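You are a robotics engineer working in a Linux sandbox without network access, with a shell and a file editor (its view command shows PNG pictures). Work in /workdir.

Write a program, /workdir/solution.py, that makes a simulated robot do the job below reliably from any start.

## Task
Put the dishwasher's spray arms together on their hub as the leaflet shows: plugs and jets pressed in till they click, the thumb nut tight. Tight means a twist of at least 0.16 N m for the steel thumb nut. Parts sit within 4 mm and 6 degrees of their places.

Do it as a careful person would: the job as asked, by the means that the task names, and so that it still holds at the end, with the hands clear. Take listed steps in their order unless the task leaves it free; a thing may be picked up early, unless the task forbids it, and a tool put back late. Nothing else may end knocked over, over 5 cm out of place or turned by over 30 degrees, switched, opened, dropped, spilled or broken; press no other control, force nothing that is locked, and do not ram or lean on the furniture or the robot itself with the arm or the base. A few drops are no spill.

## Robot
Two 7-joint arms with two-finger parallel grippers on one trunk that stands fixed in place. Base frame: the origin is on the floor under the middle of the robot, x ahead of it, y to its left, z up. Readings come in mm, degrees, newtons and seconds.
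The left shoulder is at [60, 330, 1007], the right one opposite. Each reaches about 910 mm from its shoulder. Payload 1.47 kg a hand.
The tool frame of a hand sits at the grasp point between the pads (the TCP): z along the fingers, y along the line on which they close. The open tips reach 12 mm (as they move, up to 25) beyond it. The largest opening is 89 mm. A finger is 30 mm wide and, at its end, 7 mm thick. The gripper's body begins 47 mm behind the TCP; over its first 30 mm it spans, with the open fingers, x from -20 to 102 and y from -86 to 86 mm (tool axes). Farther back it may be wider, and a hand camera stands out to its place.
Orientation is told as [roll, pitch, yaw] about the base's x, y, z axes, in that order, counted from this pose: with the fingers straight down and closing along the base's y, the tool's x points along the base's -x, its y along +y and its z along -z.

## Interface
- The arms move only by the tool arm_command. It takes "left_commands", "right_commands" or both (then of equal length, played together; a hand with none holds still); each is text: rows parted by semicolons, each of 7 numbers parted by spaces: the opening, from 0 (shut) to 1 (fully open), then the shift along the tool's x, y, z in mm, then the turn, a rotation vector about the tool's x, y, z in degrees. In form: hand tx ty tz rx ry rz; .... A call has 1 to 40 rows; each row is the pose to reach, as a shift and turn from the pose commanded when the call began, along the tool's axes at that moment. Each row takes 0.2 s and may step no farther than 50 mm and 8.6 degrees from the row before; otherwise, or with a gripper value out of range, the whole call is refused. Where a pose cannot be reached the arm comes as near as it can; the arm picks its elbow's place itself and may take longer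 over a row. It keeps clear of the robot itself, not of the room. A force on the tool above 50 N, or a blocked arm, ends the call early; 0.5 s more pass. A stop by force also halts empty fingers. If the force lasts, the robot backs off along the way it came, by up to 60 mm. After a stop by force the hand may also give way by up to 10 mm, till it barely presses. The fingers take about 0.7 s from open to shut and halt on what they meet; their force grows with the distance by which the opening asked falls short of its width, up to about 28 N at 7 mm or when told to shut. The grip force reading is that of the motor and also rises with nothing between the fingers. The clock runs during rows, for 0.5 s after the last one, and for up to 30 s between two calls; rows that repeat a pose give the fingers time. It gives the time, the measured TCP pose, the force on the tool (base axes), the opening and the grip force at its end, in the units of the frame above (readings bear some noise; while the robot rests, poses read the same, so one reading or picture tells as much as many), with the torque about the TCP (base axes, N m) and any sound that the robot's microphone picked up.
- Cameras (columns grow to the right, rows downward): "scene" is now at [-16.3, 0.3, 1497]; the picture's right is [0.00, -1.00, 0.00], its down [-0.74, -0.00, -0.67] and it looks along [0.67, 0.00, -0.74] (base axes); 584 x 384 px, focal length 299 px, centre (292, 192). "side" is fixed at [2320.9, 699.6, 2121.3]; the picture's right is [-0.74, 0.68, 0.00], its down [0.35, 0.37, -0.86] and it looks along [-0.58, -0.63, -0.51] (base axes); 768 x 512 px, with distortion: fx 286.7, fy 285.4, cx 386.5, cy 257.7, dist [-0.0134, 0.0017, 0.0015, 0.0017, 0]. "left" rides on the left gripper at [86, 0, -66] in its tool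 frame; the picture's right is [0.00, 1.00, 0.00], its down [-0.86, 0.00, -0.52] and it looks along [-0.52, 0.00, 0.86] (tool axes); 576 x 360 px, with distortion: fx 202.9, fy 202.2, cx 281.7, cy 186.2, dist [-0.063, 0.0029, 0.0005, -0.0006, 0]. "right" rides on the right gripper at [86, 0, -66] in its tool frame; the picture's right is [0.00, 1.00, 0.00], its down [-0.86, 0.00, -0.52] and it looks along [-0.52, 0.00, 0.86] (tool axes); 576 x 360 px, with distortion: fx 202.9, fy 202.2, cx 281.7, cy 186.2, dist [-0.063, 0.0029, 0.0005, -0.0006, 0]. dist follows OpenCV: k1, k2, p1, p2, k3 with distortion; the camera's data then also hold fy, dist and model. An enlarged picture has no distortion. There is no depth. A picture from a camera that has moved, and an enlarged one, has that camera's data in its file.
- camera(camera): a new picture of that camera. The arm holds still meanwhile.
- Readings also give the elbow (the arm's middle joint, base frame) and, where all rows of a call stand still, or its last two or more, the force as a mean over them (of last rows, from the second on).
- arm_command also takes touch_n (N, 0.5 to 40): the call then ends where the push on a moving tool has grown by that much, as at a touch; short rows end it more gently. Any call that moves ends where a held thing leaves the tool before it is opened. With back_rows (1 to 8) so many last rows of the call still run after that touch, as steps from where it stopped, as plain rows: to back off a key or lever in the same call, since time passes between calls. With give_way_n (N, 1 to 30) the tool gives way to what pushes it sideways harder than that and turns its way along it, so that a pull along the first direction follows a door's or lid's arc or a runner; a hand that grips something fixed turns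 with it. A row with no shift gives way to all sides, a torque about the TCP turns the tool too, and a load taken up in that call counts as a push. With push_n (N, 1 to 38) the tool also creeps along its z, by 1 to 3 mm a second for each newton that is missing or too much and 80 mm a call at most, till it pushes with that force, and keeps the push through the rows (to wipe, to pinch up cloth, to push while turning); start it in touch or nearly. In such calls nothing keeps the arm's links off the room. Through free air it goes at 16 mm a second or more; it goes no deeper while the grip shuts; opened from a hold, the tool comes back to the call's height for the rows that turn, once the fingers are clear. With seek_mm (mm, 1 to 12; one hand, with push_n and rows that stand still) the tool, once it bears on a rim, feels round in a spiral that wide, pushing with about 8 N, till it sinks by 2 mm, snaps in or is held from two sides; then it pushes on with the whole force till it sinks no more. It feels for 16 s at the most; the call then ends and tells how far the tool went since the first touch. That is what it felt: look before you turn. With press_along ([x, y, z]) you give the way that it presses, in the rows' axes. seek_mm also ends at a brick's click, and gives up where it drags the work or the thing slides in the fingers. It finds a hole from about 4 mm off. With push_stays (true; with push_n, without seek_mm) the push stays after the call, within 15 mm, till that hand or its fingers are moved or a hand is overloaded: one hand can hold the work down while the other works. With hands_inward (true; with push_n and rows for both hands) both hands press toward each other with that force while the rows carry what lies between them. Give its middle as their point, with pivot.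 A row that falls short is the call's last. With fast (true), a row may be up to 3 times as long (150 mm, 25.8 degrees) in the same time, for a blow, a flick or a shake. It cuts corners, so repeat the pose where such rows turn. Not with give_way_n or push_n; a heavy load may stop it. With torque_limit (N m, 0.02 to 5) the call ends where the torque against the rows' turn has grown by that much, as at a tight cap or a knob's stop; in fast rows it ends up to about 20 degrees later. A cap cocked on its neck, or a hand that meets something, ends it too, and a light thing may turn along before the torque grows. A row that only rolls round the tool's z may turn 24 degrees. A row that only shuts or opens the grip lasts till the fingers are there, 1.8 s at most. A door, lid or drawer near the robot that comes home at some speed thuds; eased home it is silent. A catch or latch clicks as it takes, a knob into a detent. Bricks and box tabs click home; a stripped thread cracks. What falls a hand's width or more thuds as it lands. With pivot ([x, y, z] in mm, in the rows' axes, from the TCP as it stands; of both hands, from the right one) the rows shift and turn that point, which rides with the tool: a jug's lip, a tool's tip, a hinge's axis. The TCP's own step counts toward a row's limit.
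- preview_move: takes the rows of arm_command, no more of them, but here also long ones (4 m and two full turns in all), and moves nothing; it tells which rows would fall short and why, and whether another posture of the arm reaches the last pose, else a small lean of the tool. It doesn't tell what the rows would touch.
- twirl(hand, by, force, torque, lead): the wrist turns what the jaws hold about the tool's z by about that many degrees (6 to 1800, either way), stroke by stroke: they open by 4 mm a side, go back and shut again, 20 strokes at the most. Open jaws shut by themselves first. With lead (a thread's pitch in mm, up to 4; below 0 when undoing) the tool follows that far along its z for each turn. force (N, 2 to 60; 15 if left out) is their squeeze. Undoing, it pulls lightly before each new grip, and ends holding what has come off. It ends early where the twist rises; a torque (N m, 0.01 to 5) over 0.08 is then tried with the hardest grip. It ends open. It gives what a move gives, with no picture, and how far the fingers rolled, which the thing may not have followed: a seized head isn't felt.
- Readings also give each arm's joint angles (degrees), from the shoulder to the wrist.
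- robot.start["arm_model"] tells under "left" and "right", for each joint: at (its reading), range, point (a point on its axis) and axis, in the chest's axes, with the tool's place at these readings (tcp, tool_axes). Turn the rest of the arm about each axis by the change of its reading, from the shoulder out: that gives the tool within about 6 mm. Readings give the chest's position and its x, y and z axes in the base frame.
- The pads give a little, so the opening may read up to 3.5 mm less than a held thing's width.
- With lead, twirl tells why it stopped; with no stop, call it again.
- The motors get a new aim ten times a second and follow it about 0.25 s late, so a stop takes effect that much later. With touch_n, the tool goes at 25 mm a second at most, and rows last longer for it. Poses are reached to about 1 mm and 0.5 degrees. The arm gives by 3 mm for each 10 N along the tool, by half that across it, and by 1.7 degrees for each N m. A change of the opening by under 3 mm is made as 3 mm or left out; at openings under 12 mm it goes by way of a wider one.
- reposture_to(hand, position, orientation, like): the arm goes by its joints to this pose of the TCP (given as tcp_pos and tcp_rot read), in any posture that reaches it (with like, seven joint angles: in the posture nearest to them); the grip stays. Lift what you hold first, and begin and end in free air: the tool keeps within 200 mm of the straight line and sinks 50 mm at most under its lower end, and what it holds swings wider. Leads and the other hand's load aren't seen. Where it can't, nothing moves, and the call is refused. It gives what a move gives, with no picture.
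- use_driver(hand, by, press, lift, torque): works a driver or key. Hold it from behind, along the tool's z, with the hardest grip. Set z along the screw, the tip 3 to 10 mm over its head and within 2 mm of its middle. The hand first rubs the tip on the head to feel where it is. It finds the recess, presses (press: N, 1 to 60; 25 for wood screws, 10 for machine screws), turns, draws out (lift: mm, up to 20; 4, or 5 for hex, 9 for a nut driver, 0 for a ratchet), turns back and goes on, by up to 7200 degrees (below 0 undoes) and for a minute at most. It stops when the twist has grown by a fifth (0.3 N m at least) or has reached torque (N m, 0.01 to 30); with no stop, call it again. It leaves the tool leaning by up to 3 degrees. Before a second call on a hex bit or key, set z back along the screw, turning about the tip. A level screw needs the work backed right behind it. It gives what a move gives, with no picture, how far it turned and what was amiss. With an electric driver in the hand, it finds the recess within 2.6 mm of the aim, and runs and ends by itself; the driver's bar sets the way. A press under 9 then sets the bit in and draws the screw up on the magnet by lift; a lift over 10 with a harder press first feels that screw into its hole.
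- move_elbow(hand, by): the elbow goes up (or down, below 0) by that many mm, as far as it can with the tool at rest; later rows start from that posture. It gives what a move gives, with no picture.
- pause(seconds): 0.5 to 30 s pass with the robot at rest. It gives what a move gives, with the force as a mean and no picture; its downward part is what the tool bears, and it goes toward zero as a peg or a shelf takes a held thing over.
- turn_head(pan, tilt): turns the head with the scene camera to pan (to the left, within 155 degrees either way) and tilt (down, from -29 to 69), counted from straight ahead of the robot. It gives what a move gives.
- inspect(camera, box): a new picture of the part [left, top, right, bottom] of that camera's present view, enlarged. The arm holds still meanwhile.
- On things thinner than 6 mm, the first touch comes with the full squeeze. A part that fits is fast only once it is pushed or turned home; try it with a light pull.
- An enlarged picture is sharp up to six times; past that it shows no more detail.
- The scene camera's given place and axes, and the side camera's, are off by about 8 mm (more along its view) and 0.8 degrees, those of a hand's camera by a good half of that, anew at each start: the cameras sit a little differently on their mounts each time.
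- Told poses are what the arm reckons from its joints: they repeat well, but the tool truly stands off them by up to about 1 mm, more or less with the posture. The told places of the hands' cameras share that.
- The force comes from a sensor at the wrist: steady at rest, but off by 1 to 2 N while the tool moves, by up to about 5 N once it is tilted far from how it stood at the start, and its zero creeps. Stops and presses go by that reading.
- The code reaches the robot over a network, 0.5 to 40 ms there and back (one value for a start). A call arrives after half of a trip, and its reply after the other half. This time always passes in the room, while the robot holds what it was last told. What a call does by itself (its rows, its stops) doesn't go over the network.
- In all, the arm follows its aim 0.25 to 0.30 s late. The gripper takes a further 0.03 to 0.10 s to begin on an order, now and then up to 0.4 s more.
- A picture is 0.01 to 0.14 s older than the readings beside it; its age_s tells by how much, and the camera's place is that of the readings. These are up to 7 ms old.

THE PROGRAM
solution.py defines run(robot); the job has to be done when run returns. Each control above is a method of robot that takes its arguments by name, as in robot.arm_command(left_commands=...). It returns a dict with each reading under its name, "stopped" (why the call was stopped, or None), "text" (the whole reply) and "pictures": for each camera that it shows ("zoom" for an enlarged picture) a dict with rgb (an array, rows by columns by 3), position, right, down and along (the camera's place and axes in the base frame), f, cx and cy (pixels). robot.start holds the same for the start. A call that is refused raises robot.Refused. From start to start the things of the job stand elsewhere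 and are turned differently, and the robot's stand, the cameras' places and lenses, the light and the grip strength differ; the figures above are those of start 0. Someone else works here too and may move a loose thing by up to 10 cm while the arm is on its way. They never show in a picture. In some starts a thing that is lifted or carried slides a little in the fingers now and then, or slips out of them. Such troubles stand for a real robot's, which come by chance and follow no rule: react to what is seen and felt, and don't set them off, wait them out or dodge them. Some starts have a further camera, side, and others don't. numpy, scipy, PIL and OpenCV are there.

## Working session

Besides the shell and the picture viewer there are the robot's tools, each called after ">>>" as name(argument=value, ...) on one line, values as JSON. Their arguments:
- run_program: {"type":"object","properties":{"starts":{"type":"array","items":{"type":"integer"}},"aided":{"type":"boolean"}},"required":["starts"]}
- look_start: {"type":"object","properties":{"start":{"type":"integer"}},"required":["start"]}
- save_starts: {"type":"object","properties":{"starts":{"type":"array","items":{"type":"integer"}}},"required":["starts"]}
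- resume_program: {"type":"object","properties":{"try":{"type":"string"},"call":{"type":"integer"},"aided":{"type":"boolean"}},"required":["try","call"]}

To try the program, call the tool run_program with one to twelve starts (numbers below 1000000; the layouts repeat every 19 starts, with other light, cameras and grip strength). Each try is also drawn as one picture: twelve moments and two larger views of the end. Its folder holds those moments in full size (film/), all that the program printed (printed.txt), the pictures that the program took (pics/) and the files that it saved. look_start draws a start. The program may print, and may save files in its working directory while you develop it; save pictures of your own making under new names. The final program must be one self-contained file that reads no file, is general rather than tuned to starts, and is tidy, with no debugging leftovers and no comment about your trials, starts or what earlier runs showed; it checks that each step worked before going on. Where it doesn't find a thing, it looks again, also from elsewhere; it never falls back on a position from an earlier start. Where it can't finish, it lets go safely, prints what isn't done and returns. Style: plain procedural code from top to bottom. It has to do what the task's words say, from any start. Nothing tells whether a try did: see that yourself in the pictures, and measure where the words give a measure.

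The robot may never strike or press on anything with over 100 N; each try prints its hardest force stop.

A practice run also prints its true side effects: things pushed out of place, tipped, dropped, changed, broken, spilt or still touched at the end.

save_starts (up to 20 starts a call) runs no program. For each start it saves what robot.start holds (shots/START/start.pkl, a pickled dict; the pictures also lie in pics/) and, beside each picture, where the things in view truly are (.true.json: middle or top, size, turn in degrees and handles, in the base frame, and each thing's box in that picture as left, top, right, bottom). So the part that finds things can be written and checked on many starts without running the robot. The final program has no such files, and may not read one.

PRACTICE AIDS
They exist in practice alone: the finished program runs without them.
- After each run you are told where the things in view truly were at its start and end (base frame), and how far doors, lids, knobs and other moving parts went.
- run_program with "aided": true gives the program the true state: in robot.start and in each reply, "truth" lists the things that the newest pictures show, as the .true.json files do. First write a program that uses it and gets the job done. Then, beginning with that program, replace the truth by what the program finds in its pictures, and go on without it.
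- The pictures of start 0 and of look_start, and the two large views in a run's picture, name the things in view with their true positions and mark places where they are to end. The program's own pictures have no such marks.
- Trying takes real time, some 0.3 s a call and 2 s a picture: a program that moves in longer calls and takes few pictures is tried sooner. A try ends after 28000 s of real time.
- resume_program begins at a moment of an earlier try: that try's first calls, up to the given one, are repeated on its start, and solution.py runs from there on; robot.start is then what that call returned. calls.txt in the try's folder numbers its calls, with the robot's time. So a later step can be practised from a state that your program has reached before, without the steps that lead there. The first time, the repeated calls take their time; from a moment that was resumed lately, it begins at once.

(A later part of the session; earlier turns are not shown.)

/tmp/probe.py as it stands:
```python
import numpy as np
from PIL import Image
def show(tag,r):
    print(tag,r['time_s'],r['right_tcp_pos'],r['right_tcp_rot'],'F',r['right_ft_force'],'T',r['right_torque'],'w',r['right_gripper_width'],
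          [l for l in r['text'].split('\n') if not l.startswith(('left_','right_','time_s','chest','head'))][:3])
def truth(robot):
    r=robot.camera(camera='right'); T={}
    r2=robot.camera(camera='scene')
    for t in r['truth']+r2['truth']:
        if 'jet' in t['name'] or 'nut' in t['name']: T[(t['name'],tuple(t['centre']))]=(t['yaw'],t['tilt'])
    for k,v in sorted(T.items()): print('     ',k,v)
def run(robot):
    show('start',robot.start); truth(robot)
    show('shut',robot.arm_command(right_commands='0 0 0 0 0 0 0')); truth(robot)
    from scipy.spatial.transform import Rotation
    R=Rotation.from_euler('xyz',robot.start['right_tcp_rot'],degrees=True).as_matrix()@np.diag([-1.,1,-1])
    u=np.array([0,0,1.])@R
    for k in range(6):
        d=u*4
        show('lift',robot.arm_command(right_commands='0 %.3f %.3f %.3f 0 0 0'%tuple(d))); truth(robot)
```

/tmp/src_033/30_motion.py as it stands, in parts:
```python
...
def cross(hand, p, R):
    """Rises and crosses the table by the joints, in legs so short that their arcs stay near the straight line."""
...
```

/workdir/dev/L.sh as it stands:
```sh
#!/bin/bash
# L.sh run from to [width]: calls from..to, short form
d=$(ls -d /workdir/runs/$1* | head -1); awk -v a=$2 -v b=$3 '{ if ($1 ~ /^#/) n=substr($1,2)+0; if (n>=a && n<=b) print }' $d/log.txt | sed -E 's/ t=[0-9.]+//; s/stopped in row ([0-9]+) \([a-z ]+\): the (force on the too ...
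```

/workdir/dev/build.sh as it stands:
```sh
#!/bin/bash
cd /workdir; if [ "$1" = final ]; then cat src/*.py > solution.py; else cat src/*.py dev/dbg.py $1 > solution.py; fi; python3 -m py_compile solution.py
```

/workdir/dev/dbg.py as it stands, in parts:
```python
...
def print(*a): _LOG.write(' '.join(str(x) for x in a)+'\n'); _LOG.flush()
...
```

```bash
cd /workdir && dev/L.sh 075_start604995 0 660 130 | sed -E 's/ r p=/ /; s/ r=[-0-9.]+ [-0-9.]+ / y=/; s/  +#/#/' | paste -sd'|' | sed 's/|nut est/ => /g; s/\]|/]\n/g'
```

```text
OFF [-3, 5]
#490 734.2 88.8 899.7 y=-107.8 F=-0.1 0.7 0.3 w=48.5 |#491 737.2 86.4 900.1 y=-107.8 F=4.2 0.2 0.4 w=33.7 |#492 734 90.1 899.5 y=172.5 F=6.1 -4.1 0.4 w=33.3 |#493 734 90 899.6 y=172.5 F=-0.3 0.7 0.3 w=48.5  =>  [738.8  89.4 866.7]
#494 732.5 91.2 899.4 y=-108.1 F=-0.4 0.6 0.2 w=48.5 |#495 736.8 83.9 899.1 y=-108.4 F=-0.4 0.8 0.2 w=48.5 |#496 736.5 84.1 899.2 y=-108.4 F=-0.5 0.8 0.1 w=34.0 |#497 732.9 89.9 898.6 y=171.7 F=-1.2 -1.9 0.3 w=34.0 |#498 732.5 90.7 898.9 y=171.7 F=-0.4 0.8 0.4 w=48.1  =>  [738.2  89.1 866.4]
#499 736.7 83.3 899.5 y=-108.4 F=-0.3 0.6 0.3 w=48.1 |#500 736.2 83.6 899.7 y=-108.1 F=-0.4 1.1 0.5 w=32.9 |#501 732.7 90 899.5 y=171.8 F=-0.9 0.8 0.2 w=32.9 |#502 732.7 90 899.5 y=171.8 F=-0.5 0.8 0.1 w=48.5  =>  [738.1  89.2 866.2]
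OFF [5, 3]
#503 741.9 86.9 898.3 y=-108.6 F=-0.2 0.6 0.3 w=48.5 |#504 738.5 89.9 899.1 y=-108.1 F=-5.8 1.6 1.3 w=32.9 |#505 738.9 89 898.7 y=171.5 F=-2.4 -1.2 1 w=32.9 |#506 738.6 90.9 898 y=171.5 F=-0.4 0.8 0.4 w=48.5  =>  [739.   89.  865.9]
#507 737.8 83.5 899.2 y=-108 F=-0.2 1.2 0.1 w=48.5 |#508 736.9 84.3 899.2 y=-108 F=-2.8 1.5 0.4 w=33.7 |#509 733.3 89.8 898.8 y=171.6 F=-5.4 0.7 0.7 w=33.7 |#510 733.4 89.7 898.8 y=171.5 F=-0.9 0.7 0.3 w=48.1  =>  [738.4  89.1 865.6]
#511 737.6 83.2 898.6 y=-108.1 F=-0.5 1.1 0.3 w=48.1 |#512 736.5 84 898.6 y=-107.9 F=-2.7 0 0.7 w=34.0 |#513 732.7 90.2 898 y=171.6 F=-4.1 1 0.7 w=34.0 |#514 733.9 89.8 898.3 y=172.1 F=-0.7 1.1 0.6 w=48.5  =>  [738.2  89.4 865.3]
OFF [3, -5]
#515 739.4 78.6 898.4 y=-108.9 F=-0.2 0.9 0.2 w=48.5 |#516 735.9 81.4 898 y=-108.8 F=-7.1 -0.6 1.8 w=33.3 |#517 730.9 89.8 897.6 y=171.3 F=-9.6 3.3 1.8 w=32.9 |#518 730.8 89.9 897.6 y=171.3 F=-0.4 1 0.3 w=48.5  =>  [737.8  88.8 865.1]
#519 742.1 77.8 898.6 y=-108.4 F=-0.4 0.9 0.1 w=48.5 |#520 735.9 83.3 897.8 y=-108.3 F=-0.3 0.5 0.3 w=48.5 |#521 736.5 83 897.7 y=-108 F=2.3 1.7 1.2 w=33.7 |#522 731.8 90 897.6 y=171.9 F=3 2.8 0.2 w=33.3 |#523 731.8 89.9 897.6 y=171.9 F=-0.4 1.3 0.5 w=48.1  =>  [738.4  89.  864.8]
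#524 737 84.1 897.3 y=-108 F=-0.3 1 0.1 w=48.1 |#525 736.6 84.4 897.4 y=-108 F=-1 1.1 0.2 w=33.3 |#526 733.8 90.1 897 y=171.9 F=-1.2 3 0.4 w=33.3 |#527 733.2 89.1 897.1 y=171.9 F=-0.3 1.2 0.5 w=47.7  =>  [738.2  89.5 864.5]
OFF [-5, -3]
#528 731.9 81.2 897 y=-108.4 F=-0.3 1 0.1 w=47.7 |#529 735 79.1 897.6 y=-108.7 F=4.9 0.6 0 w=34.0 |#530 727.9 90.3 897.1 y=172.4 F=4.1 4.2 0.7 w=34.0 |#531 727.9 90.4 897 y=172.5 F=-0.3 1.1 0.7 w=48.1  =>  [737.6  89.  864.2]
#532 735.1 82.1 896.7 y=-108.7 F=-0.1 1.6 0.1 w=48.1 |#533 735.7 81.3 896.6 y=-108.7 F=1 1.1 0.6 w=33.7 |#534 730.3 90.2 896.2 y=170.9 F=2.8 3 0.4 w=33.7 |#535 729.4 90.1 896.2 y=170.9 F=-0.5 1.3 0.5 w=48.1  =>  [738.2  88.9 863.9]
#536 736.9 83.8 897.1 y=-108.4 F=-0.3 1.2 0 w=48.1 |#537 736.6 83.9 896.9 y=-108.3 F=-0.5 1 0.2 w=32.9 |#538 733 89.9 896.7 y=172.1 F=-1 0.2 0.4 w=32.9 |#539 733.2 89.9 897 y=172.5 F=-0.1 1.3 0.3 w=48.5  =>  [738.3  89.2 863.7]
OFF [0, 7]
#540 736.6 91 896.7 y=-107.7 F=-0.2 0.7 0.2 w=48.5 |#541 738.1 89.8 896.8 y=-107.7 F=2.3 0.6 0.3 w=33.7 |#542 738.8 89.4 896.5 y=171.7 F=9.9 -4.5 0.3 w=33.7 |#543 738.8 89.4 896.5 y=171.7 F=-0.4 1 0.1 w=47.7  =>  [739.   89.4 863.4]
#544 731.7 92.5 896.1 y=-108.3 F=1 0.2 -0.2 w=48.1 |#545 737.2 83.9 896.3 y=-108.2 F=-0.3 0.7 -0.1 w=47.7 |#546 736.8 84.2 896.4 y=-108.2 F=-2 1 0 w=32.9 |#547 733.1 89.8 896 y=171.5 F=-0.2 0.9 0.4 w=32.9 |#548 733.1 89.8 895.9 y=171.5 F=-0.2 1.1 0.3 w=48.5  =>  [738.5  89.  863.1]
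#549 736.8 83.9 895.9 y=-108.4 F=-0.1 1 0 w=48.5 |#550 736.6 84 895.8 y=-108.4 F=-0.8 0.9 0.3 w=33.7 |#551 732.9 90 895.3 y=171.6 F=-1.1 1 0.4 w=33.7 |#552 733 90 895.5 y=171.6 F=-0.4 1 0.4 w=48.1  =>  [738.3  89.2 862.8]
OFF [-6, 0]
#553 731 83.8 895.7 y=-108 F=-0.6 0.8 0 w=48.1 |#554 735.3 80.5 896.3 y=-107.9 F=7.8 1.5 0 w=34.0 |#555 729.1 90.5 895.7 y=172.5 F=9.4 2.9 0.2 w=34.0 |#556 729.1 90.5 895.6 y=172.5 F=-0.1 1 0 w=48.5  =>  [737.9  89.3 862.6]
#557 733.4 84.9 895.4 y=-108.6 F=-0.2 0.8 0.2 w=48.5 |#558 735.1 84.3 895.1 y=-108.6 F=-0.6 0.6 0.2 w=48.5 |#559 736.6 84.3 895.9 y=-108.2 F=3.1 2.4 0.5 w=33.3 |#560 733.3 89.7 895.4 y=171.5 F=2.4 1.1 0.2 w=33.3 |#561 732 90.6 895.4 y=171.4 F=-0.2 1 0 w=48.5  =>  [738.2  89.  862.3]
#562 737 83.7 894.6 y=-108 F=-0.2 1.2 -0.2 w=48.5 |#563 736.6 83.9 894.7 y=-108.1 F=-1.5 1.4 0.3 w=33.7 |#564 733 89.6 894.2 y=171.8 F=-0.7 3.9 0.1 w=33.7 |#565 732.9 88.7 894.6 y=171.8 F=-0.5 1.1 0.1 w=48.1  =>  [738.2  88.9 862. ]
== end # 566 cpu 1
```

```bash
cd /workdir && cat > solution.py <<'EOF'
def run(robot):
    s = robot.start
    print({k: s[k] for k in s if k in ('right_tcp_pos', 'right_ft_force', 'right_torque', 'right_gripper_width')}, s.get('stopped'))
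    print([l for l in s['text'].split('\n') if not l.startswith(('left', 'right', 'chest', 'head', 'time'))])
    r = robot.pause(seconds=0.5)
    print([l for l in r['text'].split('\n') if not l.startswith(('left', 'right', 'chest', 'head', 'time'))])
EOF
cp solution.py /tmp/probe.py; grep -h "stops so far" runs/06[1-9]*/printed.txt runs/06[1-9]*/log.txt 2>/dev/null | head -2
```

```text
(no output)
```

>>> resume_program(try="064_start326524", call=489)

```text
start 326524: the program ran to its end; ended at 585 s after 1 calls; force stops 0; side effects: sa nut is still touched; picture: runs/076_start326524/film.png
truly, at the start (base frame, mm): spray arm hub middle [776.0, 40.0, 805.0], turned -94.0 degrees; bearing ring middle [527.0, -292.0, 750.0], turned 10.0 degrees; thick wash arm middle [611.0, 80.0, 763.0], turned -86.0 degrees; thin rinse arm middle [541.0, 75.0, 762.0], turned -86.0 degrees; end plug middle [589.0, -284.0, 761.0], turned 9.0 degrees; end plug middle [600.0, -352.0, 761.0], turned -170.0 degrees; blue rinse jet middle [650.0, -273.0, 758.0], turned 10.0 degrees; blue rinse jet middle [716.0, -333.0, 758.0], turned 10.0 degrees; yellow rinse jet middle [662.0, -342.0, 758.0], turned 10.0 degrees; yellow rinse jet middle [705.0, -264.0, 758.0], turned 10.0 degrees; steel thumb nut middle [539.0, -365.0, 753.0], turned 10.0 degrees; spray arm tray middle [577.0, 78.0, 747.0], turned -86.0 degrees; jet tray middle [627.0, -313.0, 747.0], turned -80.0 degrees
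truly, at the end (base frame, mm): spray arm hub middle [754.0, 86.0, 805.0], turned -100.0 degrees; bearing ring middle [754.0, 86.0, 781.0], turned 36.0 degrees; thick wash arm middle [755.0, 86.0, 806.0], turned -61.0 degrees; thin rinse arm middle [755.0, 86.0, 843.0], turned -58.0 degrees; end plug middle [653.0, 269.0, 806.0], turned -151.0 degrees; end plug middle [856.0, -96.0, 806.0], turned 29.0 degrees; blue rinse jet middle [666.0, 231.0, 859.0], turned 48.0 degrees; blue rinse jet middle [844.0, -59.0, 859.0], turned 29.0 degrees; yellow rinse jet middle [797.0, 18.0, 859.0], turned 37.0 degrees; yellow rinse jet middle [713.0, 154.0, 859.0], turned 41.0 degrees; steel thumb nut middle [756.0, 86.0, 883.0], turned 75.0 degrees; spray arm tray middle [577.0, 78.0, 747.0], turned -86.0 degrees; leaflet middle [1001.0, 144.0, 873.0], turned -89.0 degrees; jet tray middle [627.0, -313.0, 747.0], turned -80.0 degrees
{'right_tcp_pos': [753.9, 82.6, 904.8], 'right_ft_force': [-0.4, 1.1, -0.5], 'right_torque': [-0.13, -0.01, -0.09], 'right_gripper_width': 32.9} None
['stops so far: 1']
['stops so far: 1']
```

>>> resume_program(try="064_start326524", call=337)

```text
start 326524: the program ran to its end; ended at 407 s after 1 calls; force stops 0; side effects: sa jet1 is still touched; picture: runs/077_start326524/film.png
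truly, at the start (base frame, mm): spray arm hub middle [776.0, 40.0, 805.0], turned -94.0 degrees; bearing ring middle [527.0, -292.0, 750.0], turned 10.0 degrees; thick wash arm middle [611.0, 80.0, 763.0], turned -86.0 degrees; thin rinse arm middle [541.0, 75.0, 762.0], turned -86.0 degrees; end plug middle [589.0, -284.0, 761.0], turned 9.0 degrees; end plug middle [600.0, -352.0, 761.0], turned -170.0 degrees; blue rinse jet middle [650.0, -273.0, 758.0], turned 10.0 degrees; blue rinse jet middle [716.0, -333.0, 758.0], turned 10.0 degrees; yellow rinse jet middle [662.0, -342.0, 758.0], turned 10.0 degrees; yellow rinse jet middle [705.0, -264.0, 758.0], turned 10.0 degrees; steel thumb nut middle [539.0, -365.0, 753.0], turned 10.0 degrees; spray arm tray middle [577.0, 78.0, 747.0], turned -86.0 degrees; jet tray middle [627.0, -313.0, 747.0], turned -80.0 degrees
truly, at the end (base frame, mm): spray arm hub middle [754.0, 86.0, 805.0], turned -100.0 degrees; bearing ring middle [754.0, 86.0, 781.0], turned 36.0 degrees; thick wash arm middle [755.0, 86.0, 806.0], turned -61.0 degrees; thin rinse arm middle [754.0, 86.0, 844.0], turned -59.0 degrees; end plug middle [653.0, 268.0, 807.0], turned -150.0 degrees; end plug middle [857.0, -96.0, 805.0], turned 30.0 degrees; blue rinse jet middle [651.0, -273.0, 758.0], turned 10.0 degrees; blue rinse jet middle [842.0, -60.0, 851.0], turned 28.0 degrees; yellow rinse jet middle [663.0, -342.0, 758.0], turned 10.0 degrees; yellow rinse jet middle [705.0, -264.0, 758.0], turned 10.0 degrees; steel thumb nut middle [540.0, -365.0, 753.0], turned 10.0 degrees; leaflet middle [1001.0, 144.0, 873.0], turned -89.0 degrees; spray arm tray middle [577.0, 78.0, 747.0], turned -86.0 degrees; jet tray middle [627.0, -313.0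, 747.0], turned -80.0 degrees
{'right_tcp_pos': [838.1, -59.9, 892.0], 'right_ft_force': [0.0, 1.9, 3.7], 'right_torque': [-0.14, 0.15, -0.1], 'right_gripper_width': 0.0} stopped in row 17 (right hand): the force on the tool changed by as much as was asked; the commanded pose now lies on the row's line, as far along as the tool got
['heard: snap', 'stops so far: 1', "stopped in row 17 (right hand): the force on the tool changed by as much as was asked; the commanded pose now lies on the row's line, as far along as the tool got"]
['stops so far: 1']
```

>>> resume_program(try="064_start326524", call=257)

```text
start 326524: the program ran to its end; ended at 320 s after 1 calls; force stops 0; side effects: none; picture: runs/078_start326524/film.png
truly, at the start (base frame, mm): spray arm hub middle [776.0, 40.0, 805.0], turned -94.0 degrees; bearing ring middle [527.0, -292.0, 750.0], turned 10.0 degrees; thick wash arm middle [611.0, 80.0, 763.0], turned -86.0 degrees; thin rinse arm middle [541.0, 75.0, 762.0], turned -86.0 degrees; end plug middle [589.0, -284.0, 761.0], turned 9.0 degrees; end plug middle [600.0, -352.0, 761.0], turned -170.0 degrees; blue rinse jet middle [650.0, -273.0, 758.0], turned 10.0 degrees; blue rinse jet middle [716.0, -333.0, 758.0], turned 10.0 degrees; yellow rinse jet middle [662.0, -342.0, 758.0], turned 10.0 degrees; yellow rinse jet middle [705.0, -264.0, 758.0], turned 10.0 degrees; steel thumb nut middle [539.0, -365.0, 753.0], turned 10.0 degrees; spray arm tray middle [577.0, 78.0, 747.0], turned -86.0 degrees; jet tray middle [627.0, -313.0, 747.0], turned -80.0 degrees
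truly, at the end (base frame, mm): spray arm hub middle [754.0, 86.0, 805.0], turned -100.0 degrees; bearing ring middle [754.0, 86.0, 781.0], turned 36.0 degrees; thick wash arm middle [755.0, 86.0, 806.0], turned -61.0 degrees; thin rinse arm middle [541.0, 75.0, 762.0], turned -86.0 degrees; end plug middle [652.0, 268.0, 806.0], turned -151.0 degrees; end plug middle [857.0, -96.0, 806.0], turned 29.0 degrees; blue rinse jet middle [651.0, -273.0, 758.0], turned 10.0 degrees; blue rinse jet middle [717.0, -333.0, 758.0], turned 10.0 degrees; yellow rinse jet middle [663.0, -342.0, 758.0], turned 10.0 degrees; yellow rinse jet middle [705.0, -264.0, 758.0], turned 10.0 degrees; steel thumb nut middle [540.0, -365.0, 753.0], turned 10.0 degrees; jet tray middle [627.0, -313.0, 747.0], turned -80.0 degrees; spray arm tray middle [577.0, 78.0, 747.0], turned -86.0 degrees
{'right_tcp_pos': [470.1, -430.1, 980.2], 'right_ft_force': [0.4, 0.6, 0.3], 'right_torque': [-0.09, 0.07, -0.04], 'right_gripper_width': 0.0} None
['stops so far: 1']
['stops so far: 1']
```

```bash
cd /workdir && python3 - <<'EOF'
import re
for d,a,b in (('064_start326524',46,340),):
    L=[l.split() for l in open(f'runs/{d}/calls.txt') if re.match(r'\d+ ',l)]
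    s='';t0=0
    for l in L:
        n,t,c=int(l[0]),float(l[1]),l[3]
        if 225<=n<=b: s+=f"{n}:{c[0]}{t-t0:.1f} "
        t0=t
    print(s)
EOF
```

```text
225:a1.0 226:a1.8 227:a1.3 228:r2.4 229:r1.6 230:r1.7 231:a1.8 232:i0.0 233:a1.4 234:a2.0 235:a1.0 236:a1.0 237:r1.6 238:r1.5 239:a1.2 240:i0.0 241:a1.4 242:a2.0 243:a1.0 244:a1.0 245:a1.9 246:a1.6 247:a2.6 248:a2.6 249:a3.1 250:a2.1 251:a1.4 252:a1.5 253:r1.6 254:r1.8 255:r1.4 256:a1.4 257:a1.1 258:r2.4 259:r1.5 260:a0.9 261:i0.1 262:i0.2 263:i0.1 264:r2.5 265:r1.5 266:r1.0 267:a0.9 268:i0.1 269:i0.0 270:r1.2 271:a1.0 272:i0.0 273:i0.1 274:a1.2 275:a2.0 276:a1.2 277:a1.8 278:i0.0 279:a1.8 280:r1.4 281:a1.0 282:i0.0 283:i0.1 284:a1.8 285:a0.9 286:i0.1 287:a1.0 288:a1.0 289:a1.0 290:a5.6 291:a1.1 292:a0.9 293:a1.8 294:r1.9 295:a1.0 296:i0.0 297:i0.1 298:i0.0 299:i0.6 300:r1.2 301:r1.2 302:r1.7 303:a1.0 304:i0.0 305:i0.0 306:r1.8 307:r0.9 308:a1.0 309:i0.0 310:a1.5 311:i0.0 312:a1.2 313:a2.0 314:a1.0 315:a1.3 316:a1.6 317:i0.0 318:a1.9 319:r2.3 320:a1.7 321:i0.1 322:a1.5 323:a0.9 324:i0.1 325:a1.0 326:a1.0 327:a0.9 328:a3.1 329:a1.0 330:a1.4 331:a0.9 332:i0.1 333:a1.2 334:a1.0 335:a0.9 336:a2.2 337:a4.0 338:a1.0 339:a1.3 340:a0.8 
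```

>>> resume_program(try="064_start326524", call=246)

```text
start 326524: the program ran to its end; ended at 299 s after 1 calls; force stops 0; side effects: sa plug0 is still touched; sa plug1 is still touched; picture: runs/079_start326524/film.png
truly, at the start (base frame, mm): spray arm hub middle [776.0, 40.0, 805.0], turned -94.0 degrees; bearing ring middle [527.0, -292.0, 750.0], turned 10.0 degrees; thick wash arm middle [611.0, 80.0, 763.0], turned -86.0 degrees; thin rinse arm middle [541.0, 75.0, 762.0], turned -86.0 degrees; end plug middle [589.0, -284.0, 761.0], turned 9.0 degrees; end plug middle [600.0, -352.0, 761.0], turned -170.0 degrees; blue rinse jet middle [650.0, -273.0, 758.0], turned 10.0 degrees; blue rinse jet middle [716.0, -333.0, 758.0], turned 10.0 degrees; yellow rinse jet middle [662.0, -342.0, 758.0], turned 10.0 degrees; yellow rinse jet middle [705.0, -264.0, 758.0], turned 10.0 degrees; steel thumb nut middle [539.0, -365.0, 753.0], turned 10.0 degrees; spray arm tray middle [577.0, 78.0, 747.0], turned -86.0 degrees; jet tray middle [627.0, -313.0, 747.0], turned -80.0 degrees
truly, at the end (base frame, mm): spray arm hub middle [754.0, 86.0, 805.0], turned -100.0 degrees; bearing ring middle [754.0, 86.0, 781.0], turned 36.0 degrees; thick wash arm middle [754.0, 86.0, 806.0], turned -59.0 degrees; thin rinse arm middle [541.0, 75.0, 762.0], turned -86.0 degrees; end plug middle [646.0, 267.0, 805.0], turned -149.0 degrees; end plug middle [862.0, -94.0, 806.0], turned 31.0 degrees; blue rinse jet middle [651.0, -273.0, 758.0], turned 10.0 degrees; blue rinse jet middle [717.0, -333.0, 758.0], turned 10.0 degrees; yellow rinse jet middle [663.0, -342.0, 758.0], turned 10.0 degrees; yellow rinse jet middle [705.0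, -264.0, 758.0], turned 10.0 degrees; steel thumb nut middle [540.0, -365.0, 753.0], turned 10.0 degrees; spray arm tray middle [577.0, 78.0, 747.0], turned -86.0 degrees; leaflet middle [1001.0, 144.0, 873.0], turned -89.0 degrees; jet tray middle [627.0, -313.0, 747.0], turned -80.0 degrees
{'right_tcp_pos': [864.4, -129.0, 817.5], 'right_ft_force': [0.9, -0.1, 0.2], 'right_torque': [-0.15, 0.02, -0.14], 'right_gripper_width': 0.0} stopped in row 5 (left hand): the force on the tool changed by as much as was asked; the commanded pose now lies on the row's line, as far along as the tool got
["stopped in row 5 (left hand): the force on the tool changed by as much as was asked; the commanded pose now lies on the row's line, as far along as the tool got"]
[]
```

>>> resume_program(try="064_start326524", call=249)

```text
start 326524: the program ran to its end; ended at 307 s after 1 calls; force stops 0; side effects: sa plug0 is still touched; sa plug1 is still touched; picture: runs/080_start326524/film.png
truly, at the start (base frame, mm): spray arm hub middle [776.0, 40.0, 805.0], turned -94.0 degrees; bearing ring middle [527.0, -292.0, 750.0], turned 10.0 degrees; thick wash arm middle [611.0, 80.0, 763.0], turned -86.0 degrees; thin rinse arm middle [541.0, 75.0, 762.0], turned -86.0 degrees; end plug middle [589.0, -284.0, 761.0], turned 9.0 degrees; end plug middle [600.0, -352.0, 761.0], turned -170.0 degrees; blue rinse jet middle [650.0, -273.0, 758.0], turned 10.0 degrees; blue rinse jet middle [716.0, -333.0, 758.0], turned 10.0 degrees; yellow rinse jet middle [662.0, -342.0, 758.0], turned 10.0 degrees; yellow rinse jet middle [705.0, -264.0, 758.0], turned 10.0 degrees; steel thumb nut middle [539.0, -365.0, 753.0], turned 10.0 degrees; spray arm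 tray middle [577.0, 78.0, 747.0], turned -86.0 degrees; jet tray middle [627.0, -313.0, 747.0], turned -80.0 degrees
truly, at the end (base frame, mm): spray arm hub middle [754.0, 86.0, 805.0], turned -100.0 degrees; thick wash arm middle [755.0, 86.0, 806.0], turned -61.0 degrees; thin rinse arm middle [541.0, 75.0, 762.0], turned -86.0 degrees; end plug middle [652.0, 268.0, 801.0], turned -153.0 degrees; end plug middle [857.0, -95.0, 811.0], turned 27.0 degrees; steel thumb nut middle [540.0, -365.0, 753.0], turned 10.0 degrees; spray arm tray middle [577.0, 78.0, 747.0], turned -86.0 degrees; jet tray middle [627.0, -313.0, 747.0], turned -80.0 degrees; leaflet middle [1001.0, 144.0, 873.0], turned -89.0 degrees
{'right_tcp_pos': [858.2, -129.9, 823.8], 'right_ft_force': [0.4, 0.2, 0.8], 'right_torque': [-0.18, 0.07, -0.13], 'right_gripper_width': 0.0} stopped in row 10 (right hand): the arm was blocked; the commanded pose is now the measured one
['heard: snap', 'stops so far: 1', 'stopped in row 10 (right hand): the arm was blocked; the commanded pose is now the measured one']
['stops so far: 1']
```

```bash
cd /workdir && cat > solution.py <<'EOF'
import numpy as np
def run(robot):
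    s = robot.start
    t = robot.inspect(camera='right', box=[180, 150, 390, 340])['truth']
    nut = np.array([x['centre'] for x in t if 'nut' in x['name']][0])
    r = robot.arm_command(right_commands='0.54 0 0 0 0 0 0')
    for x in (s, r):
        p, F, T = (np.array(x['right_' + k]) for k in ('tcp_pos', 'ft_force', 'torque'))
        print(nut, p, F, T, x['right_gripper_width'], (T + np.cross((p - nut) / 1000, F))[2])
EOF
```

```text
(no output)
```

>>> resume_program(try="064_start604995", call=655, aided=true)

```text
start 604995: the program ran to its end; ended at 974 s after 2 calls; force stops 0; side effects: none; picture: runs/081_start604995/film.png
truly, at the start (base frame, mm): spray arm hub middle [765.0, 197.0, 805.0], turned -94.0 degrees; bearing ring middle [580.0, -202.0, 750.0], turned 0.0 degrees; thick wash arm middle [606.0, 161.0, 763.0], turned -90.0 degrees; thin rinse arm middle [536.0, 161.0, 762.0], turned -90.0 degrees; end plug middle [642.0, -204.0, 761.0], turned 0.0 degrees; end plug middle [642.0, -273.0, 761.0], turned -179.0 degrees; blue rinse jet middle [705.0, -203.0, 758.0], turned 0.0 degrees; blue rinse jet middle [760.0, -273.0, 758.0], turned 0.0 degrees; yellow rinse jet middle [705.0, -273.0, 758.0], turned 0.0 degrees; yellow rinse jet middle [760.0, -203.0, 758.0], turned 0.0 degrees; steel thumb nut middle [580.0, -276.0, 753.0], turned 0.0 degrees; spray arm tray middle [572.0, 161.0, 747.0], turned -90.0 degrees
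truly, at the end (base frame, mm): spray arm hub middle [734.0, 85.0, 805.0], turned -94.0 degrees; bearing ring middle [735.0, 85.0, 781.0], turned 11.0 degrees; thick wash arm middle [734.0, 85.0, 806.0], turned -63.0 degrees; thin rinse arm middle [734.0, 86.0, 843.0], turned -62.0 degrees; end plug middle [638.0, 270.0, 806.0], turned -153.0 degrees; end plug middle [830.0, -101.0, 806.0], turned 27.0 degrees; blue rinse jet middle [655.0, 236.0, 859.0], turned 29.0 degrees; blue rinse jet middle [813.0, -65.0, 859.0], turned 9.0 degrees; yellow rinse jet middle [697.0, 156.0, 859.0], turned 28.0 degrees; yellow rinse jet middle [772.0, 15.0, 859.0], turned 7.0 degrees; steel thumb nut middle [734.0, 85.0, 872.0], turned 85.0 degrees; spray arm tray middle [572.0, 161.0, 747.0], turned -90.0 degrees; leaflet middle [992.0, 157.0, 873.0], turned -87.0 degrees; jet tray middle [675.0, -238.0, 747.0], turned -89.0 degrees
[734.  85. 872.] [739.2  86.5 908.6] [-0.4  0.9  2.5] [-0.1  -0.09 -0.06] 0.0 -0.054719999999999956
[734.  85. 872.] [738.7  86.8 907.3] [-0.1  0.9 -0.1] [-0.11 -0.03 -0.08] 48.1 -0.07558999999999996
```

```bash
cd /workdir && dev/build.sh final && python3 dev/lint.py; cp solution.py bak/final_082.py && rm -rf bak/src_082 && cp -r src bak/src_082 && diff bak/final_063.py solution.py
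```

```text
unused top: {'run'}
long: [] lines 1472
1249a1250,1256
> def centre_on_nut():
>     """Shut on the nut, the fingers draw the hand onto the stud's axis, which tells better where that axis is."""
>     p, R = pose('right')
>     across = level(R[:, 1])
>     state['nut'] = state['nut'] + (p - state['nut']) @ across * across
> 
> 
1254a1262,1264
>     for _ in range(3):  # a hand that let go under a load comes out as far aside as it had given way
>         if np.linalg.norm(position('right') - poses[-1][0]) > 2:
>             move('right', *poses[-1], step=4, hold=2)
1259a1270
>     centre_on_nut()
1278,1279c1289,1291
<     """Opens the fingers and gives the twist that they lose. The load that they lose tells how the axis was off."""
<     load, twist = reading('right', 'ft_force'), twist_on_nut()
---
>     """Opens the fingers and gives the twist that they lose."""
>     centre_on_nut()
>     twist = twist_on_nut()
1281d1292
<     state['nut'] = state['nut'] + np.clip(0.06 * level(load - reading('right', 'ft_force')), -0.4, 0.4)
```

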